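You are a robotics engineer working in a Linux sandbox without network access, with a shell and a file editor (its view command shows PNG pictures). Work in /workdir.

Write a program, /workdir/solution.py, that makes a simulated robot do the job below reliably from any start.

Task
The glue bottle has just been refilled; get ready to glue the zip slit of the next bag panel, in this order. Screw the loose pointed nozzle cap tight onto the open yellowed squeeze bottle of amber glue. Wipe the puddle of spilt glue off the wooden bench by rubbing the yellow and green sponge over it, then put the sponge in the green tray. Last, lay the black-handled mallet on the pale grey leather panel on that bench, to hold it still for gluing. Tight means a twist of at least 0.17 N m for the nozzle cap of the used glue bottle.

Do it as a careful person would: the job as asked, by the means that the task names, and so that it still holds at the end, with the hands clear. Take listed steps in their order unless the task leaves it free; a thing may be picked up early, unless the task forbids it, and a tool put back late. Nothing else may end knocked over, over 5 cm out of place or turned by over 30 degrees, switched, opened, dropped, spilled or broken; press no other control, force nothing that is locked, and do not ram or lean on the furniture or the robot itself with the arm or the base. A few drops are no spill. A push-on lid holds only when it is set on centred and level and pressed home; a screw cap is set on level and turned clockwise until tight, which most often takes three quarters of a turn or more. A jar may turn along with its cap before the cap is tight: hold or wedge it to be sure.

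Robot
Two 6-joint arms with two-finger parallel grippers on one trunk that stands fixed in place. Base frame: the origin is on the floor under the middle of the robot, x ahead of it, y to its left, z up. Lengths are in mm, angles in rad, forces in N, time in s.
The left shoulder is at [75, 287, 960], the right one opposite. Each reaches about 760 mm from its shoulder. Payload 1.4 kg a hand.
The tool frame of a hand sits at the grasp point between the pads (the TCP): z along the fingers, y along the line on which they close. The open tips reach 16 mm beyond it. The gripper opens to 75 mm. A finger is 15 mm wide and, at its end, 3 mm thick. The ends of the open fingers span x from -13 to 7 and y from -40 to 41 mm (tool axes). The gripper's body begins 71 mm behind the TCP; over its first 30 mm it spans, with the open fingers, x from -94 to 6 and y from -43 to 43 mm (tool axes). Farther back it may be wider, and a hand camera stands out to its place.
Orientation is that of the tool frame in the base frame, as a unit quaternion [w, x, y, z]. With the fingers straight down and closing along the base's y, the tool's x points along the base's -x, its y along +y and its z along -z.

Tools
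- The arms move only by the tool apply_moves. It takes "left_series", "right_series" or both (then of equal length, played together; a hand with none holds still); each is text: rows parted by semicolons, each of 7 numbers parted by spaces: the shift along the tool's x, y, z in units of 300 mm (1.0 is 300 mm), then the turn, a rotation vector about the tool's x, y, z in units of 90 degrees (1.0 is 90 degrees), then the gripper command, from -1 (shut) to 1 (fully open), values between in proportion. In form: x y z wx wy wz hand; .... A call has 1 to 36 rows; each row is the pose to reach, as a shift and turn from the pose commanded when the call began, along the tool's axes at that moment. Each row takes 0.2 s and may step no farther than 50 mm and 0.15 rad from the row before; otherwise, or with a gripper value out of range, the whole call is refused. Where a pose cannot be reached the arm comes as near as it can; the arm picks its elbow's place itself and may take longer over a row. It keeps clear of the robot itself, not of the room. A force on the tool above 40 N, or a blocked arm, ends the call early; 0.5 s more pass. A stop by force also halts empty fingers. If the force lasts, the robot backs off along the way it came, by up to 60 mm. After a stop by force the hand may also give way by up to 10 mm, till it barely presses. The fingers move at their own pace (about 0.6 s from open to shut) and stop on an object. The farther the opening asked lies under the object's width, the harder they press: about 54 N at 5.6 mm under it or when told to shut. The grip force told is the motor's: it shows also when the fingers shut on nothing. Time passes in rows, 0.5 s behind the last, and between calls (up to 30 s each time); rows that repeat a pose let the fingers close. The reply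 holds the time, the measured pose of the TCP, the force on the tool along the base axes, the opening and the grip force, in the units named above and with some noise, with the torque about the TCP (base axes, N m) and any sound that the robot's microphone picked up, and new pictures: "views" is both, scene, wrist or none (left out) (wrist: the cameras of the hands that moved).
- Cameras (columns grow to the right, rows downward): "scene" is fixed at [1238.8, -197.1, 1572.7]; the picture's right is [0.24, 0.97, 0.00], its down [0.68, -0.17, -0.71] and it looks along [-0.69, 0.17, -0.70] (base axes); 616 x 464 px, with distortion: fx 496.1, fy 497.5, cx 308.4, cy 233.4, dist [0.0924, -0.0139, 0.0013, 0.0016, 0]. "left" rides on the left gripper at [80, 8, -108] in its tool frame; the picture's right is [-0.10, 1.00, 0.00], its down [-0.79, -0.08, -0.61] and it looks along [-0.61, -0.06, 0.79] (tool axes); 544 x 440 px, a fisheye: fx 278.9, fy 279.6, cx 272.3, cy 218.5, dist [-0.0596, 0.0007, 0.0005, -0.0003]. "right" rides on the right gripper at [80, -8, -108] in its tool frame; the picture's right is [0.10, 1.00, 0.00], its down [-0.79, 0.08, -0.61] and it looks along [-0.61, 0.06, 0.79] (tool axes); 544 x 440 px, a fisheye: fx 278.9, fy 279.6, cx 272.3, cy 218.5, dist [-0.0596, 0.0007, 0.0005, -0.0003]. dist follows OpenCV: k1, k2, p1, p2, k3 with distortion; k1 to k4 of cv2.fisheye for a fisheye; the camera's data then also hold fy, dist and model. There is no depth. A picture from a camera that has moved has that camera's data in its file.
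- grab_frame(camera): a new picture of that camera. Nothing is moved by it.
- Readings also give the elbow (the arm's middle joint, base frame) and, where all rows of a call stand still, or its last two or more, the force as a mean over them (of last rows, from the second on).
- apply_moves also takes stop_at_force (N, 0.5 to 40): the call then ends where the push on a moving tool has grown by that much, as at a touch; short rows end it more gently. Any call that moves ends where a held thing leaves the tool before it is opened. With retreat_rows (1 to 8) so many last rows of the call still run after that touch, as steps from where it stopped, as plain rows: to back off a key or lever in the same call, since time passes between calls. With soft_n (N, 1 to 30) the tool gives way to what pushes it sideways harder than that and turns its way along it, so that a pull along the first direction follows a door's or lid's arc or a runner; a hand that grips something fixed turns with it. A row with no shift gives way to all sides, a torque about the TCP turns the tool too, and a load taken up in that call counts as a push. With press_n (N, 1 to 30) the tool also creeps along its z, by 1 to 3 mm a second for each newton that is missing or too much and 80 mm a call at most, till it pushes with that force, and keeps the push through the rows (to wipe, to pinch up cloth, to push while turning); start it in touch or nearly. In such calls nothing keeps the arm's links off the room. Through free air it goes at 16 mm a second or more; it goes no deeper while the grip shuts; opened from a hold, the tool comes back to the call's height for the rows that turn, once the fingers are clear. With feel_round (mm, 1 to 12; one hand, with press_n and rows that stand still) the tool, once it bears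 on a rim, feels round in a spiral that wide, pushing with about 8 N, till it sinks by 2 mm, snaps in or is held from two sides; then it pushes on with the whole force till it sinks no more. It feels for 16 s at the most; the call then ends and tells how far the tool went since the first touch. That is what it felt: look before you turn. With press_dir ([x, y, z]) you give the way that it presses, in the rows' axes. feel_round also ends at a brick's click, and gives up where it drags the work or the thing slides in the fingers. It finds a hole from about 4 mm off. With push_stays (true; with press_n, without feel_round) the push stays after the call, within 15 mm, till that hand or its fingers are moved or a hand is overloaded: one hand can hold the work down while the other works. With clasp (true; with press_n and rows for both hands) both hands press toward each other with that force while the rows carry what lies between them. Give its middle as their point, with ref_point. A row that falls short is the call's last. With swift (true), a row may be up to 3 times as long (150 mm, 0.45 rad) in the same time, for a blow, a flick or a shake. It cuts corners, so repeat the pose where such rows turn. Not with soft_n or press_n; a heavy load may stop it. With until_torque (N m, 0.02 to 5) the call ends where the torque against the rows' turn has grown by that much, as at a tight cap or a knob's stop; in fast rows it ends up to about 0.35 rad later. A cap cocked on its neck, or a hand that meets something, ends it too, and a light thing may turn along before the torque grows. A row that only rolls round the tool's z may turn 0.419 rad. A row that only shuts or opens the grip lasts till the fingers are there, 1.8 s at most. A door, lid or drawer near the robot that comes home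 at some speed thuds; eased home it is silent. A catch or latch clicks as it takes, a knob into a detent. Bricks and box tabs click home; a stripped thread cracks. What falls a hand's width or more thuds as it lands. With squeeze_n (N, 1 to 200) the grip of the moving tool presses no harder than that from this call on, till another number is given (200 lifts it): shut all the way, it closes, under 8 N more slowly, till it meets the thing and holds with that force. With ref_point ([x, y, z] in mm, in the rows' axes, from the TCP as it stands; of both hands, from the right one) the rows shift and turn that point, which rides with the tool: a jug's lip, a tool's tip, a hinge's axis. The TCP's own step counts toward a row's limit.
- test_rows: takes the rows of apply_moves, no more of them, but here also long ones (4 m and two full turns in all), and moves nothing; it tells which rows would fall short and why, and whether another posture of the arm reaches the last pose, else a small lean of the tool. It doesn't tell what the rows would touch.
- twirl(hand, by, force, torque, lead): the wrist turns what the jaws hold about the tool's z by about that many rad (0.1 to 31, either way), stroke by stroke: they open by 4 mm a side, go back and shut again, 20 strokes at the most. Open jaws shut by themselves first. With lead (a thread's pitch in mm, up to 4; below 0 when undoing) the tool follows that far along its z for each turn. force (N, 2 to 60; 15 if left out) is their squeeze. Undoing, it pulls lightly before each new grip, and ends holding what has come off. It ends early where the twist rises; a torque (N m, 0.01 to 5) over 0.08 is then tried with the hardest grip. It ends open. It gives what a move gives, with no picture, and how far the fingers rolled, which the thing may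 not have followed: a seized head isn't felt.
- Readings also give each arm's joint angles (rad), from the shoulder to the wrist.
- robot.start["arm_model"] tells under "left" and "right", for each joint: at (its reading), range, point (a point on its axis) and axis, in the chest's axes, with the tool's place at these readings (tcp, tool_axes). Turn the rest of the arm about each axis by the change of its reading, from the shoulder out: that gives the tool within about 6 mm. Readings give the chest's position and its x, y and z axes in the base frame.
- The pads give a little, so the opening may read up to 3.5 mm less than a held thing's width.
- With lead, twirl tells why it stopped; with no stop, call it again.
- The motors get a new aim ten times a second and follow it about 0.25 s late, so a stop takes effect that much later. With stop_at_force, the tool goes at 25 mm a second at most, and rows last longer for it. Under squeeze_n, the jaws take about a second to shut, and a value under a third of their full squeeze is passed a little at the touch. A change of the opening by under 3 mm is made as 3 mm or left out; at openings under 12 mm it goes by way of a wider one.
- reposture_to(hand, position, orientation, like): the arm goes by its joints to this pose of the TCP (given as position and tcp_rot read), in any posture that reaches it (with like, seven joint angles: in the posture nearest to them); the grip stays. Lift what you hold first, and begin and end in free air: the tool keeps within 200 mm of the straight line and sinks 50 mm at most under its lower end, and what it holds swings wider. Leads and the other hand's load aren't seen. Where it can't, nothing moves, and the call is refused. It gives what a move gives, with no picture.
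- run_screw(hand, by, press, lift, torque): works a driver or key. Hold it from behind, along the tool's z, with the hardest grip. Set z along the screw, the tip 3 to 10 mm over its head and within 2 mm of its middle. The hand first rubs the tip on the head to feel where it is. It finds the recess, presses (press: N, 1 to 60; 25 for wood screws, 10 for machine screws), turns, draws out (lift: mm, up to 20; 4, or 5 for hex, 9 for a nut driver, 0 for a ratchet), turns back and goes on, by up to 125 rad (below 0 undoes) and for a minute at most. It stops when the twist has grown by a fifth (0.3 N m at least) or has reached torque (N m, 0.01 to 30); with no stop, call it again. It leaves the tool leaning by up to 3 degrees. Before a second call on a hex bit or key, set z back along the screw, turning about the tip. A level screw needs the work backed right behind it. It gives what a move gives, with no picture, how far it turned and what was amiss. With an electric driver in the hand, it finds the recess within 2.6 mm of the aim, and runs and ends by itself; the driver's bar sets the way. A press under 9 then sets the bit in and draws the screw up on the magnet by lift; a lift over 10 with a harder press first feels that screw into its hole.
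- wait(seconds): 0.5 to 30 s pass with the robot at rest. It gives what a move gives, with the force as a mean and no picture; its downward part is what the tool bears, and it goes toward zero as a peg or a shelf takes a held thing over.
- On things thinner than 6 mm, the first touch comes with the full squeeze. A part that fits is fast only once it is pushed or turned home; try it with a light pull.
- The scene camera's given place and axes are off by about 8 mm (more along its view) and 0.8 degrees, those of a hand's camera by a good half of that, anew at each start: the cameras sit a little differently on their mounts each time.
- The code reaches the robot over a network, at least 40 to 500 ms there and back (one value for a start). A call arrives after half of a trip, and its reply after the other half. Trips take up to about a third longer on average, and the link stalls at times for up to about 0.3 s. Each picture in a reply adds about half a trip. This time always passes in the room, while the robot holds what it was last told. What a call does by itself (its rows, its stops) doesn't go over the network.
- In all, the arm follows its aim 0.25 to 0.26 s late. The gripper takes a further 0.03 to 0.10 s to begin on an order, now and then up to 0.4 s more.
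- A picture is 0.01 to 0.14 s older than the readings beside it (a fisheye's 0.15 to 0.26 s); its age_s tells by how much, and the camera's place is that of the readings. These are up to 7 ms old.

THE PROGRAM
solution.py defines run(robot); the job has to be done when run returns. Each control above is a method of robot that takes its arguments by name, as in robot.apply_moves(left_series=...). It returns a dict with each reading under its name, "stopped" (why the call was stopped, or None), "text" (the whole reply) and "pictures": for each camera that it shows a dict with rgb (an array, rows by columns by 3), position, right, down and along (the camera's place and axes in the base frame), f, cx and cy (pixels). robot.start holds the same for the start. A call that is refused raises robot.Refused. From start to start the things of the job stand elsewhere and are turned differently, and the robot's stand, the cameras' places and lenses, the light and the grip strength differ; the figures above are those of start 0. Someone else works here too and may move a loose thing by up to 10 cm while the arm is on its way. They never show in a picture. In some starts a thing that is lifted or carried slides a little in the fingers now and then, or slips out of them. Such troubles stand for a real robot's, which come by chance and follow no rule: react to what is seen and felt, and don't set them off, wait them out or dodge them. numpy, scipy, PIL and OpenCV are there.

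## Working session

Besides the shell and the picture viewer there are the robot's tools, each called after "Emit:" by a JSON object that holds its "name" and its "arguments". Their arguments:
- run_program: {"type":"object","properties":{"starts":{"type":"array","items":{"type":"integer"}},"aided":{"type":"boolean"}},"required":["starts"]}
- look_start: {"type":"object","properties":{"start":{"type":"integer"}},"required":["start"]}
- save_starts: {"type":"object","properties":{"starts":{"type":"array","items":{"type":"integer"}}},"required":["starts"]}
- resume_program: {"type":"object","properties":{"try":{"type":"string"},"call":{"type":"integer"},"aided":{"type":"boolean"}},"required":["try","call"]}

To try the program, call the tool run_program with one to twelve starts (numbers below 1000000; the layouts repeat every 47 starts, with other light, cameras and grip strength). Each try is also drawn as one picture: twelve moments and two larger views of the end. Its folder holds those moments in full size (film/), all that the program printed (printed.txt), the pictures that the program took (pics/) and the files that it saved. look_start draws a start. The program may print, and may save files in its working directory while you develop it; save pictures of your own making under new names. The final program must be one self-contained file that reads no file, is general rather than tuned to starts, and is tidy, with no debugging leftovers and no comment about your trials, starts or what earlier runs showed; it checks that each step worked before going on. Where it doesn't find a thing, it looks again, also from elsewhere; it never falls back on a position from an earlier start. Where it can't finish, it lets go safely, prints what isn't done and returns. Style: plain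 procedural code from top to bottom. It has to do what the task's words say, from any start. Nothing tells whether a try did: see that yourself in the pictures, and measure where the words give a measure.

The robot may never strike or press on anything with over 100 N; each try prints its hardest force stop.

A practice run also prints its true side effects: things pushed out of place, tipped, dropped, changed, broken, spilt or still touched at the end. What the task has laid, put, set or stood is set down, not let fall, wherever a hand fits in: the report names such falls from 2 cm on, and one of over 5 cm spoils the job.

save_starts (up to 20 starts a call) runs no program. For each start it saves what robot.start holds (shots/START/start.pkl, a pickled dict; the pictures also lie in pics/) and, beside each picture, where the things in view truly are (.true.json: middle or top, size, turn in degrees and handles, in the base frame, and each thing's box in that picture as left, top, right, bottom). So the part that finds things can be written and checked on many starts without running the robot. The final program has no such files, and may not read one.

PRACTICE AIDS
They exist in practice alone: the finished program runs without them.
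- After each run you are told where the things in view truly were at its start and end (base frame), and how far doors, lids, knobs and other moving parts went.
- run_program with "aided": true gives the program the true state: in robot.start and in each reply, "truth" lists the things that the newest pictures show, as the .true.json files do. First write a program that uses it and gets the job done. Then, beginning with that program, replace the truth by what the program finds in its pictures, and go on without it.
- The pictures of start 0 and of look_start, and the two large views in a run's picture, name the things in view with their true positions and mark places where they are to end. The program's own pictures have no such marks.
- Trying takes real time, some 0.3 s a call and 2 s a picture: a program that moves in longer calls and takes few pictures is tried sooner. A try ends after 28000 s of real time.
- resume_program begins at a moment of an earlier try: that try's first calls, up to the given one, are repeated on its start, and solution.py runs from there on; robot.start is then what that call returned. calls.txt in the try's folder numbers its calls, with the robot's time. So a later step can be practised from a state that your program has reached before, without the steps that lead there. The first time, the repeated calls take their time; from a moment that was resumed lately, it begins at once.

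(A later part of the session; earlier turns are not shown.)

```bash
cd /workdir && sed -n 420,760p solution.py
```

```text
    return reply


def anchor(arm):
    """After a move that ended early the commanded pose is in doubt. Set it anew, if the robot can."""
    x, y, z, w = Rotation.from_matrix(arm.aim[1]).as_quat()
    with contextlib.suppress(world.robot.Refused):
        note(world.robot.reposture_to(hand=arm.name, position=arm.aim[0].tolist(), orientation=[w, x, y, z],
                                      like=world.read[arm.name + "_joint angles"]))
        arm.adrift = False


def play(arm, poses, **options):
    """Send poses (as the arm reads them) as rows, in as many calls as it takes."""
    for first in range(0, len(poses), 36):
        (p0, R0), part = arm.aim, poses[first:first + 36]
        rows = [np.r_[R0.T @ (p - p0) / 300, rotvec(R0.T @ R) / (np.pi / 2), arm.grip] for p, R in part]
        text = "; ".join(" ".join(f"{v:.5f}" for v in row) for row in rows)
        reply = note(world.robot.apply_moves(**{arm.name + "_series": text}, **options))
        arm.aim, early = part[-1], reply["stopped"] or "out of reach" in reply["text"]
        if early:
            arm.aim, arm.aimed, arm.trail, arm.adrift = read_pose(arm), read_joints(arm), np.zeros(6), True
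        if arm.adrift:
            anchor(arm)
        if reply["stopped"] or (early and np.linalg.norm(pose_gap(*arm.aim, *poses[-1])) > 70):
            raise Trouble(f"the {arm.name} arm stopped: {reply['stopped'] or 'it could get no farther'}")


def set_grip(arm, width, squeeze=200):
    """Open or shut the fingers to a width in mm (0 shuts them on whatever is there)."""
    arm.grip, arm.spread = 2 * width / 75 - 1, width or arm.spread
    play(arm, [arm.aim] * 4, squeeze_n=squeeze)


def between(start, end, step):
    """Poses along the straight line from one pose to another, without the first."""
    shift, twist = end[0] - start[0], rotvec(end[1] @ start[1].T)
    n = int(max(np.linalg.norm(shift) / step, np.linalg.norm(twist) / min(0.13, step / 150))) + 1
    return [(start[0] + shift * k / n, turn(twist * k / n) @ start[1]) for k in range(1, n + 1)]


def need_joints(arm, p, R):
    q = joints_for(arm, p, R, 0.02)
    if q is None:
        raise Trouble(f"the {arm.name} hand cannot reach {np.round(p)}")
    return q


def give(arm, q, force=(0, 0, 0)):
    """How far beyond q the soft joints have to be aimed to bear the load and to press with a force."""
    p, _, points, axes = chain(arm, q)
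    return np.cross(axes, p - points) @ (force + arm.burden * UP) / 1000 / STIFFNESS


def go(arm, aims, step):
    """Aim the joints at these true angles in turn, by straight lines in rows of at most step mm."""
    poses = [arm.aim]
    for q in aims:
        arm.aimed, arm.trail = q - arm.bias, np.clip(arm.trail + q - arm.bias - arm.aimed, -DRAG, DRAG)
        poses += between(poses[-1], chain(arm, arm.aimed)[:2], step)
    play(arm, poses[1:] + poses[-1:])


def steer(arm, p, R):
    """Step to a pose near by. What friction and load made the arm miss by last time is allowed for."""
    q, now = need_joints(arm, p, R), true_joints(arm)
    missed = arm.aimed - read_joints(arm) - arm.trail - give(arm, now)
    trail = np.where(np.abs(q - now) > 0.0008, np.sign(q - now) * DRAG, arm.trail)
    go(arm, [q + trail + 0.75 * missed + give(arm, q)], 15)


def drive(arm, poses, press=0.0, rub=0.0, step=20):
    """Follow poses while pressing down with so many newtons, and pushing along the way with rub."""
    qs, aims = [true_joints(arm)] + [need_joints(arm, *pose) for pose in poses], []
    for a, b in zip(qs, qs[1:]):
        along = (chain(arm, b)[0] - chain(arm, a)[0]) * [1, 1, 0]
        force = rub * along / max(3.0, np.linalg.norm(along)) - press * UP
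        aims.append(b + give(arm, b, force) + DRAG * np.clip((b - a) / 0.002, -1, 1))
    go(arm, aims, step)


def joint_line(a, b, step):
    """Joint angles from a to b, without a, so close that tool and load move about step mm from one to the next."""
    n = int(np.abs(b - a) @ [600, 500, 400, 280, 230, 150] * 0.6 / step) + 1
    return np.linspace(a, b, n + 1)[1:]


def route(arm, start, goal):
    """The lowest clear way between two postures, as the postures at its corners."""
    hand, others = own_balls(arm), other_balls(arm)

    def gap(q):
        balls = body_balls(arm, q, hand)
        return min(clearance(balls), gap_between(balls, others))

    ends = [(gap(q), chain(arm, q)[0]) for q in (start, goal)]
    ways = []
    for lift in (0, 0.07, 0.14, 0.22, 0.3, 0.4, 0.52, 0.65):
        corners = [q - [0, lift, 0, 0, 0, 0] for q in (start, goal) if lift] + [goal]
        path = np.vstack([joint_line(a, b, 14) for a, b in zip([start] + corners, corners)])
        gaps = np.array([gap(q) for q in path])
        wanted = [min(32, *(g + 0.15 * np.linalg.norm(chain(arm, q)[0] - p) for g, p in ends)) - 4 for q in path]
        if gaps.min() > min(2.0, ends[0][0] - 3):
            ways.append(((gaps - wanted).min(), corners))
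            if ways[-1][0] >= 0:
                break
    if not ways:
        raise Trouble(f"the {arm.name} hand finds no clear way to {np.round(ends[1][1])}")
    return max(ways, key=lambda way: way[0])[1]


def travel(arm, p, R):
    """Go to a pose by a way that keeps clear of everything."""
    start = true_joints(arm)
    corners = route(arm, start, need_joints(arm, p, R))
    aims = []
    for a, b in zip([start] + corners, corners):
        aims += [q + give(arm, q) for q in joint_line(a, b, 22 if arm.load else 34)]
        aims += aims[-1:] * 2
    go(arm, aims, 48)


# ---------------------------------------------------------------- looking

# Where each hand looks over the bench from, as x, y, yaw and lean in degrees. It rests at the last place.
LOOKOUTS = {"left": [(400, 80, -25, 12), (500, 220, 10, 28), (380, 380, 0, 10)],
            "right": [(400, -100, 25, 12), (520, -220, -10, 30), (400, -440, -5, 12)]}


def go_to_lookout(arm, index=-1):
    x, y, yaw, lean = LOOKOUTS[arm.name][index]
    travel(arm, at([x, y], 235), hand_axes(np.radians(yaw), np.radians(lean)))


def view_of(reply, name):
    """The view from a reply's picture, with both arms' postures at that moment."""
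    view = make_view(reply["pictures"][name], name)
    view.bodies = {arm.name: (read_joints(arm), own_balls(arm)) for arm in world.arms.values()}
    return view


def snap(arm):
    """A picture from the hand's camera, posed by the arm's readings."""
    view = view_of(world.robot.grab_frame(camera=arm.name), arm.name)
    view.q = read_joints(arm)
    view.p, view.R = camera_pose(arm, *tool_pose(arm))
    return view


def learn_bias(arm, view):
    """Change the joints' bias, as little as will do, so that the readings agree with a located view."""
    shift = read_pose(arm)[0] - chain(arm, read_joints(arm))[0]

    def gaps(x):
        p, R = chain(arm, view.q + arm.bias + x / 200)[:2]
        return np.r_[pose_gap(view.p, view.R, *camera_pose(arm, p + shift, R)), 0.08 * x]

    arm.bias = arm.bias + least_squares(gaps, np.zeros(6)).x / 200


def look(arm):
    """A located picture from the hand's camera; it also brings the arm's bias up to date."""
    view = snap(arm)
    if locate(view):
        learn_bias(arm, view)
    return sort_pixels(view)


def look_from_scene():
    view = view_of(world.robot.grab_frame(camera="scene"), "scene")
    view.p, view.R, view.located = world.scene.p, world.scene.R, True
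    return sort_pixels(view)


def fingertip(red, guess):
    """The pixel of the dark fingertip that points up the picture near a guess; None unless it is a clean wedge."""
    u0, v0 = int(guess[0]) - 40, int(guess[1]) - 30
    patch = cv2.resize(red[v0:v0 + 76, u0:u0 + 81], None, fx=4, fy=4, interpolation=cv2.INTER_CUBIC)
    dark = patch < np.mean(np.percentile(patch, [5, 80]))
    n, labels, stats, _ = cv2.connectedComponentsWithStats(dark.astype(np.uint8))
    if n < 2:
        return None
    rows, columns = np.nonzero(labels == 1 + stats[1:, cv2.CC_STAT_AREA].argmax())
    depth = rows - rows.min()
    middle, widths = columns[depth < 12].mean(), np.bincount(depth, minlength=64)[8:64] - np.arange(8, 64)
    stray = (np.abs(columns - middle) > depth + 12)[depth < 64]
    if rows.min() < 8 or widths.min() < -3 or widths.max() > 25 or stray.any():
        return None
    return np.array([u0 + (middle + 0.5) / 4 - 0.5, v0 + rows.min() / 4 - 0.5])


def find_camera_mount(arm, views):
    """Place the hand's camera on the tool by where it sees its own open fingertips.

    Only the fingers are dark in all of its views. While other dark things cling to them, it swings for more views.
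    """
    def tips_from(lens_p):
        return to_pixels(views[0], (OPEN_TIPS - lens_p) @ arm.lens_R)

    p, R = tool_pose(arm)
    for swing in (-0.3, 0.3, -0.6, 0.6, -0.9, 0):
        red = np.max([view.rgb[..., 0] for view in views], 0).astype(np.float32)
        tips = [fingertip(red, guess) for guess in tips_from(arm.lens_p)]
        if all(tip is not None for tip in tips):
            arm.lens_p = least_squares(lambda lens_p: (tips_from(lens_p) - tips).ravel(), arm.lens_p).x
            return
        travel(arm, p, about_up(swing) @ R)
        views = views + [snap(arm)]
    raise Trouble(f"the {arm.name} camera does not show its fingertips")


def adjust_survey(views):
    """Refine the poses of all survey pictures and the arms' biases together, then redraw the map."""
    grains = [grain_of(view) for view in views]
    links = []
    for i, j in itertools.combinations(range(len(views)), 2):
        here, there = match_grain(*grains[i], *grains[j], 4, 24)
        if len(here) > 5:
            links.append((i, j, rays_to(views[i], here), rays_to(views[j], there)))
    arms = list(world.arms.values())

    def gaps(x):
        x = x.reshape(-1, 6)
        poses = [nudged(view.p, view.R, d) for view, d in zip(views, x)]
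        scale = np.mean([(view.p[2] - BENCH) / (p[2] - BENCH) for view, (p, _) in zip(views, poses)])
        out = [scale * (on_bench(a, *poses[i]) - on_bench(b, *poses[j])).ravel() for i, j, a, b in links]
        out = [np.sign(e) * np.sqrt(np.log1p((e / 0.5) ** 2)) for e in out] + [0.1 * x[0]]
        for arm, bias in zip(arms, x[-2:]):
            out.append(bias / 8)
            out += [1.5 * pose_gap(*pose, *camera_pose(arm, *chain(arm, view.q + bias / 200)[:2]))
                    for view, pose in zip(views, poses) if view.name == arm.name]
        return np.concatenate(out)

    start = np.r_[np.zeros(6 * len(views)), 200 * arms[0].bias, 200 * arms[1].bias]
    x = least_squares(gaps, start, ftol=1e-5, max_nfev=25).x.reshape(-1, 6)
    for arm, bias in zip(arms, x[-2:]):
        arm.bias = bias / 200
    world.weight = np.zeros_like(world.weight)
    for view, d in zip(views, x):
        view.p, view.R = nudged(view.p, view.R, d)
        add_to_map(view)


def set_up(robot):
    world.robot = robot
    note(robot.start)
    world.arms = {name: make_arm(name, robot.start) for name in ("left", "right")}
    world.scene = view_of(robot.start, "scene")


def survey():
    """Look over the bench with all three cameras, map its grain and calibrate both arms."""
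    world.grain, world.weight = grain_of(world.scene)
    waiting = []
    for arm in world.arms.values():
        views = []
        for index in range(3):
            go_to_lookout(arm, index)
            views.append(snap(arm))
        find_camera_mount(arm, views + [make_view(world.robot.start["pictures"][arm.name], arm.name)])
        waiting += views
    done = [world.scene]
    for widely in (False, True, False, True):
        for view in [view for view in waiting if not view.located]:
            arm = world.arms[view.name]
            view.p, view.R = camera_pose(arm, *chain(arm, view.q + arm.bias)[:2])
            if locate(view) or (widely and locate(view, True)):
                learn_bias(arm, view)
                add_to_map(view)
                done.append(view)
    if {view.name for view in done} != {"scene", "left", "right"}:
        raise Trouble("the hand cameras could not be located over the bench")
    adjust_survey(done)
    return [sort_pixels(view) for view in done]


# ---------------------------------------------------------------- finding the things

# Outlines of the turned things, as (height, long radius, short radius).
BOTTLE = np.array([(0, 27, 23.3), (5.5, 31.8, 27.6), (84.5, 32, 28.1), (89.5, 28.5, 24.8), (101, 15.3, 14.5),
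                   (102.5, 12.5, 12.5), (118, 11.8, 11.8)])
CAP = np.array([(0, 15.8, 15.8), (15, 15.5, 15.5), (15.5, 6, 6), (23, 5.5, 5.5), (67, 2, 2)], float)
MALLET_HEAD = np.array([(0, 10.5, 10.5), (1.5, 13.3, 13.3), (5, 15, 15), (80, 15, 15), (83.5, 13.3, 13.3),
                        (85, 10.5, 10.5)])
MALLET_GRIP = np.array([(0, 8, 8), (35, 11.3, 11.3), (70, 11.8, 11.8), (130, 9.5, 9.5), (134, 7, 7)])


def contour(view, shape, foot, frame):
    """Points on the silhouette of a turned thing, their pixels, and the normals there."""
    def radii(heights):
        return (np.interp(heights, shape[:, 0], shape[:, k], 1e-3, 1e-3) for k in (1, 2))

    heights, angle = np.union1d(shape[:, 0], np.arange(0, shape[-1, 0], 2.0)), np.arange(0, 2 * np.pi, 0.04)
    a, b = radii(heights)
    X = np.stack([np.outer(a, np.cos(angle)), np.outer(b, np.sin(angle)), np.outer(heights, angle ** 0)], -1)
    X, tangent = X.reshape(-1, 3), (np.roll(X, -1, 1) - np.roll(X, 1, 1)).reshape(-1, 3)
    for steps in (np.array([0.7, 2]), np.arange(3, 130, 2.0)):
        on_ray = X[:, None] + unit(X - (view.p - foot) @ frame)[:, None] * np.r_[steps, -steps][:, None]
        a, b = radii(on_ray[..., 2])
        keep = np.hypot(on_ray[..., 0] / a, on_ray[..., 1] / b).min(1) > 0.999
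        X, tangent = X[keep], tangent[keep]
    X, tangent = X @ frame.T + foot, tangent @ frame.T
    uv = project(view, X)
    normal = unit((project(view, X + tangent) - project(view, X - tangent))[:, ::-1] * [1, -1])
    first = np.unique(np.round(uv / 2).astype(int), axis=0, return_index=True)[1]
    return X[first], uv[first], normal[first]


def edge_table(view, uv, normal, offsets):
    """How clearly the colour changes across each of these points, at each offset along its normal."""
    if not hasattr(view, "colour"):
        log = np.log(view.rgb.astype(np.float32) + 12)
        view.colour = cv2.GaussianBlur(np.dstack([log[..., 1], 2 * (log[..., 0] - log[..., 1]),
                                                  2 * (log[..., 1] - log[..., 2])]), (0, 0), 0.7)
    spots = uv[:, None] + normal[:, None] * offsets[:, None]
    across, along = normal[:, None], normal[:, None, ::-1] * [1, -1]
    change = sum(sample(view.colour, spots + across + s * along) - sample(view.colour, spots - across + s * along)
                 for s in (-1, 0, 1)) / 3
    strength = np.linalg.norm(change, axis=-1)
    return strength / (0.06 + cv2.dilate(strength.astype(np.float32), np.ones((1, 25), np.uint8)))


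def unhidden(view, uv):
    return sample(view.free, uv) > 0.9


def fit_round(views, shape, foot, reach, frame=np.eye(3), ways=np.eye(3)[:2]):
    """Shift a round thing along these ways till its silhouettes lie on edges. Gives its foot and the fit, 0 to 1."""
    foot, offsets = np.array(foot, float), np.arange(-30, 30.01, 0.25)
    for span in (reach, min(reach, 2.0)):
        steps = np.linspace(-span, span, 33 if len(ways) < 3 else 17)
        shifts = np.array(list(itertools.product(steps, repeat=len(ways)))) @ ways
        total, count = 0, 0
        for view in views:
            X, uv, normal = contour(view, shape, foot, frame)
            keep = unhidden(view, uv)
            X, uv, normal = X[keep], uv[keep], normal[keep]
            if len(X):
                rate = np.stack([((project(view, X + e) - uv) * normal).sum(1) for e in np.eye(3)])
                index = np.clip(np.round((shifts @ rate - offsets[0]) / 0.25), 0, len(offsets) - 1).astype(int)
                total = total + edge_table(view, uv, normal, offsets)[np.arange(len(X)), index].sum(1)
```

```bash
cd /workdir && sed -n 760,1045p solution.py
```

```text
                total = total + edge_table(view, uv, normal, offsets)[np.arange(len(X)), index].sum(1)
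                count += len(X)
        if count < 20:
            return foot, 0.0
        foot = foot + shifts[total.argmax()]
    return foot, total.max() / count


# How it looks from above: (colour, height, blocks that show it, width of the band round them that does not).
LOOKS = {"bottle": [("amber", height, [(0, 0, 30, 30, 30, 0)], 14) for height in (3, 25, 50, 75)],
         "cap": [("pale", 15, [(0, 0, 15, 15, 15, 0)], 14), ("other", 8, [(0, 0, 17, 17, 17, 0)], 14),
                 ("other", 36, [(0, 0, 3, 3, 3, 0)], 0)],
         "sponge": [("green", 28, BLOCKS["sponge"], 12)],
         "tray": [("green", 24, BLOCKS["tray"], 14)],
         "panel": [("pale", 4, BLOCKS["panel"], 14)],
         "mallet": [("solid", 15, BLOCKS["mallet"], 12), ("dark", 13, BLOCKS["mallet"][2:], 10)]}
SYMMETRY = {"bottle": 0, "cap": 0, "sponge": np.pi, "tray": np.pi / 2, "panel": np.pi, "mallet": 2 * np.pi}


def sort_pixels(view):
    """Class the view's pixels by colour, and note which of them the robot does not hide."""
    red, yellow, light = view.red, view.yellow, view.light
    kinds = {"green": red < -0.35, "dark": (light < -0.9) & (red > -0.35), "glue": (red > 0.11) & (yellow > 0.28),
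             "pale": (yellow < -0.12) & (red > -0.35) & (light > -0.7),
             "amber": (light + yellow.clip(None, 0) < -0.16) & (light > -1.25) & (red > -0.12) & (yellow < 0.25),
             "other": (np.abs(red) > 0.09) | (np.abs(yellow) > 0.11) | (light < -0.45), "any": np.isfinite(light),
             "foam": (red > -0.25) & (yellow > 0.1)}
    kinds["solid"] = kinds["other"] & ~(kinds["pale"] & (light > -0.5))
    view.kinds = {kind: 2 * mask.astype(np.float32) - 1 for kind, mask in kinds.items()}
    rows, columns = np.indices(red.shape)
    field = view.fx * 0.97 if view.fisheye else np.inf
    view.free = (np.hypot(columns - view.cx, rows - view.cy) < field).astype(np.float32)
    for arm in world.arms.values():
        q, hand = view.bodies[arm.name]
        balls = body_balls(arm, q + arm.bias, hand)
        X = (balls[:, :3] - view.p) @ view.R
        for uv, radius, far, ahead in zip(to_pixels(view, X), balls[:, 3], np.linalg.norm(X, axis=1), X[:, 2]):
            if far > radius + 30 and ahead > 0:
                cv2.circle(view.free, (int(uv[0]), int(uv[1])), int(view.fx * (radius + 3) / far + 3), 0, -1)
    return view


def votes(views, kind, xy, height):
    """How far the views agree, -1 to 1, that these places at that height show that colour; 0 where none sees."""
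    X = at(xy, height).astype(np.float32)
    total, weights = 0, 0.03
    for view in views:
        uv = project(view, X)
        pixel = ((X - view.p.astype(np.float32)) ** 2).sum(-1) / (view.fx * float(view.p[2] - BENCH - height))
        weight = sample(view.free, uv) / (1 + (pixel / 2) ** 2)
        total, weights = total + weight * sample(view.kinds[kind], uv), weights + weight
    return total / weights


def lattice(middle, half, cell):
    x, y = (np.arange(-(h // cell), h // cell + 1) * cell for h in np.broadcast_to(half, 2))
    return (np.stack(np.meshgrid(x, y, indexing="ij"), -1) + middle).astype(np.float32)


def stencil(xy, blocks, band):
    """Weights that sum to 1 in size: above 0 on the blocks, below 0 in the band round them."""
    d = outside(xy, blocks).min(-1)
    inner, outer = np.clip(0.5 - d / 2, 0, 1), np.clip(0.5 + d / 2, 0, 1) * (d < band) * (band > 0)
    return ((inner / inner.sum() - outer / (outer.sum() + 1e-6)) / (2 if band else 1)).astype(np.float32)


def judged(name, views, xy, yaw):
    """A thing supposed at a place, with how much of it the views see and how well they bear it out."""
    size = max(np.hypot(abs(b[0]) + b[2], b[3]) for b in BLOCKS[name]) + 16
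    own = lattice(0, size, 2.0)
    score, seen = 0, 0
    for kind, height, blocks, band in LOOKS[name]:
        weights = stencil(own, blocks, band) / len(LOOKS[name])
        spots = xy + spin(own[weights != 0], yaw)
        score += votes(views, kind, spots, height) @ weights[weights != 0]
        seen += votes(views, "any", spots, height) @ np.abs(weights[weights != 0])
    return SimpleNamespace(name=name, xy=np.array(xy, float), yaw=yaw, base=0.0, fit=1.0, seen=seen,
                           score=score / (0.3 + 0.7 * seen))


def candidates(name, views, middle, half, count):
    """The places and turns at which the views look most like the thing, best first."""
    size = max(np.hypot(abs(b[0]) + b[2], b[3]) for b in BLOCKS[name]) + 16
    cell = 2.0 if size < 70 else 4.0
    xy, own = lattice(middle, half + size, cell), lattice(0, size, cell)
    layers = [votes(views, kind, xy, height) for kind, height, _, _ in LOOKS[name]]
    yaws = np.arange(0, SYMMETRY[name] + 1e-3, 14 / size)
    scores = np.array([sum(cv2.filter2D(layer, -1, stencil(spin(own, -yaw), *look[2:]), borderType=cv2.BORDER_CONSTANT)
                           for layer, look in zip(layers, LOOKS[name])) for yaw in yaws])
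    best = np.where((np.abs(xy - middle) <= half).all(-1), scores.max(0), -np.inf)
    found = []
    for _ in range(count):
        i, j = np.unravel_index(best.argmax(), best.shape)
        found.append(judged(name, views, xy[i, j], yaws[scores[:, i, j].argmax()]))
        best[np.linalg.norm(xy - xy[i, j], axis=-1) < 30] = -np.inf
    return found


def fit_flat(thing, views):
    """Refine the place and turn of a low thing till its outline lies on the edges of its colours."""
    own = lattice(0, 150, 2.0).reshape(-1, 2)
    parts = []
    for kind, height, blocks, _ in LOOKS[thing.name]:
        layer = cv2.GaussianBlur(votes(views, kind, lattice(thing.xy, 170, 1.0), height), (0, 0), 1.2)
        d = outside(own, blocks).min(-1)
        parts.append((layer, own[np.abs(d) < 6], -np.tanh(d[np.abs(d) < 6])))

    def misfit(x):
        return -sum((sample(layer, (spin(xy, thing.yaw + x[2] / 60) + x[:2] + 170)[:, ::-1]) * sign).mean()
                    for layer, xy, sign in parts)

    x = minimize(misfit, np.zeros(3), method="Nelder-Mead",
                 options=dict(initial_simplex=np.vstack([np.zeros(3), 3 * np.eye(3)]), xatol=0.1, fatol=1e-3)).x
    thing.xy, thing.yaw = thing.xy + x[:2], thing.yaw + x[2] / 60


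def nearest_views(views, xy):
    """The three views that show a place most finely; those in which it is hidden come last."""
    def coarseness(view):
        shown = unhidden(view, project(view, [at(xy, height) for height in (0, 40, 80)])).mean()
        return np.linalg.norm(view.p - at(xy, 0)) / view.fx / (shown + 0.01)

    return sorted(views, key=coarseness)[:3]


def fit_upright(thing, views, doubt=20):
    """Refine the place of the cap or the bottle, and the oval bottle's turn, by their silhouettes."""
    views = nearest_views(views, thing.xy)
    shape, foot, oval = (CAP if thing.name == "cap" else BOTTLE), at(thing.xy, thing.base), 0.0
    for reach, turns in ((doubt, [0]), (min(doubt, 6), (0, 60, 120)), (2.5, (0, -30, 30, -15, 15))):
        yaws = oval + np.radians(turns if thing.name == "bottle" else [0])
        fits = [(*fit_round(views, shape, foot, reach, about_up(yaw)), yaw) for yaw in yaws]
        foot, thing.fit, oval = max(fits, key=lambda fit: fit[1])
    thing.xy = foot[:2]


def fit_mallet(thing, views, doubt=30):
    """Refine the mallet's place by the silhouettes of its head and its grip."""
    views = nearest_views(views, thing.xy)
    for shifts in (lattice(0, [doubt, doubt / 2], 14.0).reshape(-1, 2), np.zeros((1, 2))):
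        along, across, up = about_up(thing.yaw).T
        ways = np.array([along, across])
        ends = at(thing.xy, thing.base + 15) + (shifts - [109, 42.5]) @ ways
        heads = [fit_round(views, MALLET_HEAD, end, 8, np.c_[up, along, across], ways) for end in ends]
        end, head_fit = max(heads, key=lambda fit: fit[1])
        head = end + 42.5 * across
        grip = head + 99 * along - 3.5 * up
        grip, grip_fit = fit_round(views, MALLET_GRIP, grip, 16, np.c_[across, up, along], ways[1:])
        thing.yaw += np.arctan2((grip - head) @ across, 166)
        thing.xy, thing.fit = head[:2] + 109 * heading(thing.yaw), (2 * head_fit + grip_fit) / 3


# ---------------------------------------------------------------- keeping track of the things

LEAST = {"bottle": 0.25, "cap": 0.6, "sponge": 0.55, "tray": 0.5, "panel": 0.62, "mallet": 0.3}   # score of a find
FITS = {"bottle": fit_upright, "cap": fit_upright, "mallet": fit_mallet}      # of the things known by their silhouettes
TRAY_FLOOR, PANEL_TOP = 3.0, 3.0
CAP_FOOT = 106.0                   # height of the screwed-on cap's lower edge
WHOLE_BENCH = np.array([600, -50]), np.array([330, 600])      # its middle and half its size


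def known(name):
    if name not in world.things:
        raise Trouble(f"the {name} has not been found")
    return world.things[name]


def find(name, views, middle, half):
    """The thing as the views show it within half of a place, or None."""
    found = candidates(name, views, middle, half, 3 if name in FITS else 1)
    found = [thing for thing in found if thing.score > LEAST[name]]
    for thing in found:
        FITS.get(name, fit_flat)(thing, views)
    return max((thing for thing in found if thing.fit > 0.55), key=lambda thing: thing.score + thing.fit, default=None)


def beyond(name, xy):
    """How far these places lie outside a flat thing, below 0 if they lie over it."""
    return outside(spin(xy - known(name).xy, -known(name).yaw), BLOCKS[name])[..., 0]


def in_place(thing, views):
    """The thing judged where it was last seen, and whether the views show it there."""
    same = judged(thing.name, views, thing.xy, thing.yaw)
    if thing.name not in FITS:
        return same, same.score > LEAST[thing.name]
    FITS[thing.name](same, views, 3)
    return same, same.fit > 0.55 and same.score > LEAST[thing.name] - 0.15


def move_to(thing, new):
    """Give a thing a new place. Tells the change in mm."""
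    twist = wrapped(new.yaw - thing.yaw, SYMMETRY[thing.name] or 2 * np.pi)
    change = np.linalg.norm(new.xy - thing.xy) + 60 * abs(twist)
    thing.xy, thing.yaw = new.xy, thing.yaw + twist
    if thing.name == "bottle" and capped():
        world.things["cap"].xy = new.xy
    return change


def refind(name, views):
    """Bring a thing's place up to date. Tells the change in mm."""
    thing = known(name)
    same, there = in_place(thing, views)
    new, margin = find(name, views, thing.xy, 130), 0.1 if name in FITS else 0.02
    if there and (not new or new.score + 2 * new.fit < same.score + 2 * same.fit + margin):
        new = same
    if not new:
        raise Trouble(f"the {name} is not where it was")
    return move_to(thing, new)


def capped():
    return "cap" in world.things and world.things["cap"].base > 50


def cap_on_bottle(views):
    """Whether a view that has the bottle's neck in plain sight shows the cap's outline there."""
    foot = at(known("bottle").xy, CAP_FOOT + 3)
    return any(fit_round([view], CAP, foot, 8, ways=np.eye(3))[1] > 0.58 for view in views
               if unhidden(view, contour(view, CAP, foot, np.eye(3))[1]).mean() > 0.7)


def check_on(names, views):
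    """Find these things again, and any other that has plainly been moved. Tells the largest change in mm."""
    changes = [0.0] + [refind(name, views) for name in names]
    for thing in world.things.values():
        if thing.name not in names and (thing.name != "cap" or not capped()):
            same, there = in_place(thing, views)
            new = None if there or same.seen < 0.6 else find(thing.name, views, thing.xy, 130)
            if new and new.seen > 0.6 and new.score + new.fit > same.score + same.fit + 0.3:
                changes.append(move_to(thing, new))
    return max(changes)


def glue_shown(views, xy):
    """The views' votes for glue at these places, without what the amber bottle hides."""
    views = copy.deepcopy(views)
    for view in views:
        for height in range(10, 110, 10):
            X = at(known("bottle").xy, height)
            radius = view.fx * 38 / np.linalg.norm(X - view.p)
            cv2.circle(view.free, tuple(int(c) for c in project(view, X)), int(radius), 0, -1)
    return votes(views, "glue", xy, 0)


def find_puddle(views):
    """Places 2 mm apart that cover the largest patch of glue on the bench, or None."""
    xy = lattice(*WHOLE_BENCH, 2.0)
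    mask = (glue_shown(views, xy) > 0.2).astype(np.uint8)
    mask = cv2.morphologyEx(mask, cv2.MORPH_OPEN, np.ones((3, 3), np.uint8))
    mask = cv2.morphologyEx(mask, cv2.MORPH_CLOSE, np.ones((7, 7), np.uint8))
    count, labels, stats, _ = cv2.connectedComponentsWithStats(mask)
    if count < 2 or stats[1:, cv2.CC_STAT_AREA].max() < 300:
        return None
    return xy[labels == 1 + stats[1:, cv2.CC_STAT_AREA].argmax()]


def take_stock(views):
    """Search the whole bench for everything."""
    world.things.pop("cap", None)
    for name in BLOCKS:
        thing = find(name, views, *WHOLE_BENCH)
        if thing:
            world.things[name] = thing
            if name in ("sponge", "mallet") and "panel" in world.things and beyond("panel", thing.xy) < 40:
                thing.base = PANEL_TOP
    if "bottle" not in world.things:
        return
    if (world.screwed or "cap" not in world.things) and cap_on_bottle(views):
        world.things["cap"] = SimpleNamespace(name="cap", xy=known("bottle").xy, yaw=0.0, base=CAP_FOOT)
    if world.puddle is None:
        world.puddle = world.glue = find_puddle(views)


def look_round():
    """Look over the whole bench again from all lookouts."""
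    views = []
    for arm in world.arms.values():
        for index in range(3):
            go_to_lookout(arm, index)
            views.append(look(arm))
    take_stock([view for view in views if view.located] + [look_from_scene()])


# ---------------------------------------------------------------- choosing grasps and places
```

```bash
cd /workdir && cat src/f_plan.py
```

```text
# ---------------------------------------------------------------- choosing grasps and places

TURNING_LEANS = (-22, -11, 0, 12, 24, 32, 40)      # of the hand that screws the cap down, in degrees
WORK_WIDTH = 1160                  # of the stretch of bench before the robot on which things may be slid


def make_place(xy, yaw=0.0, base=0.0, cost=0.0):
    return SimpleNamespace(xy=np.array(xy, float), yaw=yaw, base=base, cost=cost)


def make_grasp(name, spot, R, width, floor, cost=0.0, firmness=1.0):
    """A tool pose in a thing's own frame: pads round the spot, tips floor mm over its foot when open to width."""
    tips = np.array([(x, y, 16) for x in (-13, 7) for y in (-width / 2, width / 2)]) @ R.T
    along = (spot[2] - floor + tips[:, 2].min() + 3 * R[2, 0]) / R[2, 2]
    return SimpleNamespace(name=name, p=spot - R @ [-3, 0, along], R=R, width=width, firmness=firmness, deep=False,
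                           cost=cost)


def tilted(yaw, lean, roll=0):
    """Hand axes from degrees: leaning along the hand's body, and rolled sideways about that line."""
    return turn(np.radians(roll) * np.r_[heading(np.radians(yaw)), 0]) @ hand_axes(np.radians(yaw), np.radians(lean))


def raised(p, R, height):
    """A pose raised by height. A leaning hand also draws back as it rises, which keeps it within reach."""
    return p + height * UP - max(0, height - 20) * R[:, 2] * [1, 1, 0] * (R[2, 2] > -0.95), R


def pose_for(grasp, place, height=0.0):
    """The tool's pose with the grasped thing at a place, or raised over it."""
    Z = about_up(place.yaw)
    return raised(at(place.xy, place.base) + Z @ grasp.p, Z @ grasp.R, height)


def facing(grasp, xy, yaw, base=0.0, cost=0.0):
    """The place for a held thing at which the hand's body points toward yaw."""
    return make_place(xy, yaw - direction(-grasp.R[:, 0]), base, cost)


def cheapest(options, extra_cost):
    """The option with the least sum of its own cost and a further one that takes time to work out, and that sum."""
    best, least = None, np.inf
    for option in sorted(options, key=lambda option: option.cost):
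        if option.cost >= least:
            break
        cost = option.cost + extra_cost(option)
        if cost < least:
            best, least = option, cost
    return best, least


def tightness(gap):
    """What a small clearance costs."""
    return max(0.0, 22 - gap) / 5 if gap > 5 else np.inf


def descent_cost(arm, grasp, place, load, onto):
    """What the narrowest gap on the way down to a place costs, and an arm that is stretched nearly straight there."""
    q = joints_for(arm, *pose_for(grasp, place, 20))
    if q is None:
        return np.inf
    poses = [pose_for(grasp, place, height) for height in (70, 45, 20, 0)]
    gap = room(arm, poses, hand_balls(arm, grasp.width, load), (grasp.name, "bench", onto))
    return tightness(gap) + 8 * max(0.0, 0.7 - q[2])


def pick_cost(arm, grasp, place):
    """What it costs to take a thing at a place; a grasp that was tried in vain costs more."""
    failures = sum(old.name == grasp.name and np.allclose(old.R, grasp.R, atol=0.05) for old in world.tried)
    return 2 * failures + descent_cost(arm, grasp, place, None, "panel" if place.base else None)


def put_cost(arm, grasp, place, onto):
    return descent_cost(arm, grasp, place, grasp, onto)


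def cap_grasps(arm, leans):
    toward = np.degrees(bearing(arm, known("cap").xy))
    return [make_grasp("cap", np.array([0, 0, 10]), tilted(toward + skew, lean), 46, 2, abs(skew) / 40)
            for skew in sorted(range(-105, 106, 15), key=abs) for lean in leans]


def turning_grasp(lean):
    """A grasp on the screwed-on cap, high enough that the fingertips do not wedge on the bottle's shoulder."""
    return make_grasp("cap", np.array([0, 0, 10]), tilted(0, lean), 46, 5.5 - abs(lean) / 20)


def twin_bodies(arm, q, hand, press=0.0):
    """The arm's balls where they truly are, and where the robot's own collision check has them by its commands."""
    return body_balls(arm, q, hand), body_balls(arm, q + give(arm, q, -press * UP) - arm.bias, hand)


def bodies_round_cap(arm, lean):
    """The yaws at which the hand could turn the cap, clockwise, each with the arm's bodies or None if out of reach."""
    grasp, hand, bottle = turning_grasp(lean), hand_balls(arm, 40), known("bottle")
    bodies = []
    for yaw in bearing(arm, bottle.xy) + np.radians(np.arange(100, -130, -7.5)):
        low, high = (joints_for(arm, *pose_for(grasp, make_place(bottle.xy, yaw, CAP_FOOT), h)) for h in (0, 34))
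        bodies.append((yaw, None if low is None or high is None else twin_bodies(arm, low, hand, 5)))
    return bodies


def best_stroke(bodies_by_lean, others):
    """The cost, the hand's lean, the first yaw and the sweep of the best clockwise stroke beside the other arm."""
    strokes = [(np.inf, 0, 0.0, 0.0)]
    for lean, bodies in bodies_by_lean.items():
        gaps = [min(gap_between(ours, theirs[theirs[:, 4] == 0]) for ours, theirs in zip(twin, others))
                if twin and gap_between(twin[0], others[0]) > 5 else -np.inf for _, twin in bodies]
        for i, j in itertools.combinations(range(len(bodies)), 2):
            sweep = bodies[i][0] - bodies[j][0]
            if sweep > 0.3:
                cost = abs(lean) / 12 + 2 / sweep + max(0, 14 - min(gaps[i:j + 1])) / 3
                strokes.append((cost, lean, bodies[i][0], sweep))
    return min(strokes)


def best_hold(left, right):
    """A grasp round the bottle's body, from the side, that leaves the other hand room to turn the cap."""
    bottle = known("bottle")
    bodies = {lean: bodies_round_cap(right, lean) for lean in TURNING_LEANS}
    toward = np.degrees(bearing(left, bottle.xy))
    grasps = [SimpleNamespace(name="bottle", p=[0, 0, 80] - R @ [0, 0, 15], R=R, width=75, cost=abs(skew) / 40)
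              for skew in range(-40, 41, 10) for R in [tilted(toward + skew, 78)]]

    def extra_cost(grasp):
        cost = pick_cost(left, grasp, bottle)
        if cost < np.inf:
            q = joints_for(left, *pose_for(grasp, bottle))
            cost += best_stroke(bodies, twin_bodies(left, q, hand_balls(left, 62)))[0]
        return cost

    return cheapest(grasps, extra_cost)[0]


def sponge_lifts():
    return [make_grasp("sponge", np.array([0, 0, 20]), tilted(yaw, lean), 75, 10, abs(lean - 24) / 12)
            for yaw, lean in itertools.product((0, 180), (12, 20, 28, 36, 44))]


def sponge_slides():
    """Grasps that may roll sideways for more reach. They squeeze lightly, or the higher finger would ride up."""
    return [make_grasp("sponge", np.array([0, 0, 20]), tilted(yaw, lean, roll), 75, 3,
                       abs(lean - 24) / 12 + abs(roll) / 10, firmness=0.35)
            for yaw, lean, roll in itertools.product((0, 180), (12, 20, 28, 36), (0, -12, 12, -18, 18))]


def wiping_room(arm, grasp, places, heights):
    return room(arm, [pose_for(grasp, place, height) for place in places for height in heights],
                hand_balls(arm, 40, grasp), ("bench",))


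def wiping_starts(arm, grasp, yaw):
    """Places for the sponge that together cover the glue, as far as there is room, and the share they cover."""
    glue = spin(world.glue[::len(world.glue) // 300 + 1], -yaw)
    spots = lattice(glue.mean(0), np.ptp(glue, axis=0) / 2 + 40, 5.0).reshape(-1, 2)
    depth = -outside(glue - spots[:, None], BLOCKS["sponge"])[..., 0]
    outer = np.linalg.norm(glue - glue.mean(0), axis=1) ** 4 + 20 ** 4        # the strokes cross the inner glue anyway
    gains = np.tanh(depth.clip(0) / 7) * outer / outer.sum()                  # the sponge soaks up less near its rim
    share, places = 0.0, []
    while gains.sum(1).max() > 0.025:
        best = gains.sum(1).argmax()
        place = facing(grasp, spin(spots[best], yaw), yaw)
        if all(wiping_room(arm, grasp, [place], [height]) > 6 for height in (0, 35, 70)):
            places.append(place)
            share += gains[best].sum()
            gains = (gains - gains[best]).clip(0)
        gains[best] = 0
    return places, share


def best_wipe(arm, grasp):
    """The starting places that cover most of the glue, those nearest the bottle first, and the share they cover."""
    best, most = [], 0.0
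    for skew in (0, -20, 20, -40, 40, -60, 60):
        places, share = wiping_starts(arm, grasp, bearing(arm, world.glue.mean(0)) + np.radians(skew))
        if share > most + 0.01:
            best, most = places, share
        if most > 0.95:
            break
    return sorted(best, key=lambda place: np.linalg.norm(place.xy - known("bottle").xy)), most


def stroke_from(arm, grasp, start):
    """The other end of a rubbing stroke: over the middle of the puddle, where there is room."""
    ends = [make_place(start.xy + length * heading(angle), start.yaw)
            for length in (70, 50, 30, 15) for angle in np.radians(np.arange(0, 360, 20))]
    for end in ends:
        end.cost = (np.linalg.norm(end.xy - world.puddle.mean(0)) - 2 * np.linalg.norm(end.xy - start.xy)) / 15

    def way_cost(end):
        return tightness(wiping_room(arm, grasp, [make_place((start.xy + end.xy) / 2, end.yaw), end], [0]))

    return cheapest(ends, way_cost)[0]


def best_lookout(arm, xy):
    """The pose from which the hand's camera shows most of these places on the bench, past the hand and its load."""
    hand, toward = own_balls(arm), bearing(arm, xy.mean(0))
    centres = hand[:, :3] - arm.lens_p
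    ahead = np.linalg.norm(centres, axis=1) > hand[:, 3] + 30
    tangents = np.sqrt((centres[ahead] ** 2).sum(1) - (hand[ahead, 3] + 3) ** 2)
    options = []
    for back, skew, lean in itertools.product(range(0, 301, 50), range(-75, 76, 25), (0, 12, 24)):
        p = at(xy.mean(0) - back * heading(toward), 235)
        R = hand_axes(toward + np.radians(skew), np.radians(lean), toward)
        rays = unit((at(xy, 0) - p) @ R - arm.lens_p)
        shown = (rays @ arm.lens_R[:, 2] > 0.72) & (rays @ centres[ahead].T < tangents).all(1)
        options.append(SimpleNamespace(pose=(p, R), cost=20 * (1 - shown.mean()) + back / 120 + abs(skew) / 75))
    best = cheapest(options, lambda option: tightness(room(arm, [option.pose], hand)))[0]
    if not best:
        raise Trouble(f"the {arm.name} hand finds no place to look from")
    return best.pose


def best_spot_in_tray(arm, grasp):
    tray = known("tray")
    spots = [facing(grasp, tray.xy, bearing(arm, tray.xy) + np.radians(skew), TRAY_FLOOR, abs(skew) / 30)
             for skew in range(-90, 91, 15)]
    return cheapest(spots, lambda spot: put_cost(arm, grasp, spot, "tray"))


def shaft_grasps(spots, leans, leeway):
    """Grasps along the mallet that keep the fingers off its head and the camera off its handle.

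    Each leeway mm from its centre of mass costs 1.
    """
    grasps, mallet = [], SimpleNamespace(name="mallet", xy=np.zeros(2), yaw=0.0, base=-BENCH)
    for s, yaw, lean, roll in itertools.product(spots, (0, 180), leans, (0, -14, 14)):
        grasp = make_grasp("mallet", np.array([s, 0, 14.5]), tilted(yaw, lean, roll), 44 - abs(roll) / 2, 3,
                           lean / 30 + abs(roll) / 6 + abs(s + 52) / leeway)
        balls = bare_hand(-1, 44).copy()
        balls[:, :3] = balls[:, :3] @ grasp.R.T + grasp.p
        off_head = (np.hypot(balls[:, 0] + 109, balls[:, 2] - 15.5) - balls[:, 3]).min() - 15.5
        if off_head > 1.5 and gap_to(balls[balls[:, 4] == 0], mallet) > 7:
            grasps.append(grasp)
    return grasps


def head_grasps(leans, cost):
    """Grasps round the nearer half of the mallet's head."""
    return [make_grasp("mallet", np.array([-109, -24 * side, 15.5]), tilted(90 * side, lean, roll),
                       54 - abs(roll) / 2, 3, cost + lean / 30 + abs(roll) / 8)
            for side, lean, roll in itertools.product((-1, 1), leans, (0, -14, 14))]


def mallet_lifts():
    """The mallet lies so low that the pads only get well round it with both fingertips down on the bench."""
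    grasps = shaft_grasps((-35, -52, -60), (12, 20, 28, 35, 41, 46), 12) + head_grasps((16, 25, 33, 40, 46), 3)
    for grasp in grasps:
        grasp.deep, grasp.cost = True, grasp.cost + 16 * abs(grasp.R[2, 1])
    return grasps


def mallet_slides():
    """Ways to slide the mallet: held anywhere along it or by its head, or with shut fingers hooked over the head."""
    grasps = shaft_grasps((-63, -45, 10, 50, 95), (12, 26, 38, 47), 80) + head_grasps((16, 28, 39, 48), 1)
    for side, yaw, lean in itertools.product((-22, 22), (0, -25, 25, -45, 45), (46, 52, 58)):
        R = tilted(yaw, lean)
        grasps.append(SimpleNamespace(name="mallet", p=[-92, side, 24] - R @ [7, 0, 16], R=R, width=0,
                                      firmness=1.0, deep=False, cost=3 + lean / 30 + abs(yaw) / 30))
    return grasps


def overhang(mallet):
    """How far the ends of the mallet's head or the middle of its grip lie outside the panel."""
    return beyond("panel", mallet.xy + spin([(-109, -40), (-109, 40), (50, 0)], mallet.yaw)).max()


def rests_on_panel():
    """Places for the mallet on the panel: best along it, with head and handle on it, on the near side of its slit."""
    panel = known("panel")
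    near = heading(wrapped(panel.yaw + np.pi / 2, np.pi) + np.pi)
    rests = []
    for skew, along, shift, flip in itertools.product(range(-32, 33, 8), (10, 20, 30, 40), range(-20, 41, 10),
                                                      (0, np.pi)):
        yaw = panel.yaw + flip + np.radians(skew)
        rest = make_place(panel.xy + along * heading(yaw) + shift * near, yaw, PANEL_TOP)
        rest.cost = abs(skew) / 16 + abs(shift - 10) / 20 + abs(along - 30) / 30 + max(0, overhang(rest) + 16) / 4
        rests.append(rest)
    return [rest for rest in rests if overhang(rest) < 20]


def best_rest(arm, grasp, rests):
    return cheapest(rests, lambda rest: put_cost(arm, grasp, rest, "panel"))


def footprint(name, place):
    corners = [(x + u * length, y + v * width) for x, y, length, width, _, _ in BLOCKS[name]
               for u in (-1, 1) for v in (-1, 1)]
    return place.xy + spin(corners, place.yaw)


def best_lift(arm, lifts, place):
    """The best of the lifts for a thing at a place, and how much more it costs than the best one would anywhere."""
    lift, cost = cheapest(lifts, lambda grasp: pick_cost(arm, grasp, place))
    return lift, cost - min(grasp.cost for grasp in lifts)


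def best_slide(arm, lifts, slides):
    """Search a grid of places for the least sliding, with new grasps if need be, after which a lift can take the thing.

    Gives the first slide's grasp and the places along its way, or None if lifting it where it lies is no worse.
    """
    limit = 2 * best_lift(arm, lifts, known(lifts[0].name))[1]
    thing = world.things.pop(lifts[0].name)
    hands = [hand_balls(arm, grasp.width, grasp) for grasp in slides]
    turns = (-1, 0, 1) if SYMMETRY[thing.name] else [0]
    moves = [(move, np.linalg.norm(move)) for move in itertools.product((-1, 0, 1), (-1, 0, 1), turns) if any(move)]
    front = MAP_X[np.argmax((world.weight > 0).mean(1) > 0.25)] + 10
    side = max(WORK_WIDTH / 2, np.abs(footprint(thing.name, thing)[:, 1]).max() + 10)

    @functools.cache
    def place_at(cell):
        place = make_place(thing.xy + 40 * np.array(cell[:2]), thing.yaw + np.radians(20) * cell[2], thing.base)
        x, y = footprint(thing.name, place).T
        allowed = x.min() > front and np.abs(y).max() < side and max(map(abs, cell[:2])) < 5
        return place if allowed or cell == (0, 0, 0) else None

    LOOSE, LIFTED = -1, -2
    queue = [(grasp.cost + pick_cost(arm, grasp, thing), k, (0, 0, 0), ()) for k, grasp in enumerate(slides)]
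    heapq.heapify(queue)
    done, found = {(LOOSE, (0, 0, 0))}, None
    while queue and queue[0][0] < limit and len(done) < 150000 and not found:
        cost, hold, cell, way = heapq.heappop(queue)
        if (hold, cell) in done or not place_at(cell):
            continue
        done.add((hold, cell))
        place, way = place_at(cell), way + ((hold, cell),)
        if hold == LIFTED:
            first = itertools.takewhile(lambda state: state[0] != LOOSE, way)
            found = slides[way[0][0]], [place_at(cell) for _, cell in first]
            nexts = []
        elif hold == LOOSE:
            nexts = [(2 * best_lift(arm, lifts, place)[1], LIFTED, cell)]
            nexts += [(5 + grasp.cost, k, cell) for k, grasp in enumerate(slides)]
        else:
            grasp = slides[hold]
            gap = room(arm, [pose_for(grasp, place)], hands[hold], ("bench", "panel" if thing.base else None))
            if gap < 8:
                continue
            back = -unit(spin(grasp.R[:, 2], place.yaw))
            nexts = [(tightness(gap) / 2, LOOSE, cell)]
            nexts += [(far + tightness(gap) / 4, hold, tuple(a + b for a, b in zip(cell, move))) for move, far in moves
                      if grasp.width or (not move[2] and back @ move[:2] > 0.75 * far)]
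        for more, *state in nexts:
            if tuple(state) not in done:
                heapq.heappush(queue, (cost + more, *state, way))
    world.things[thing.name] = thing
    return found
```

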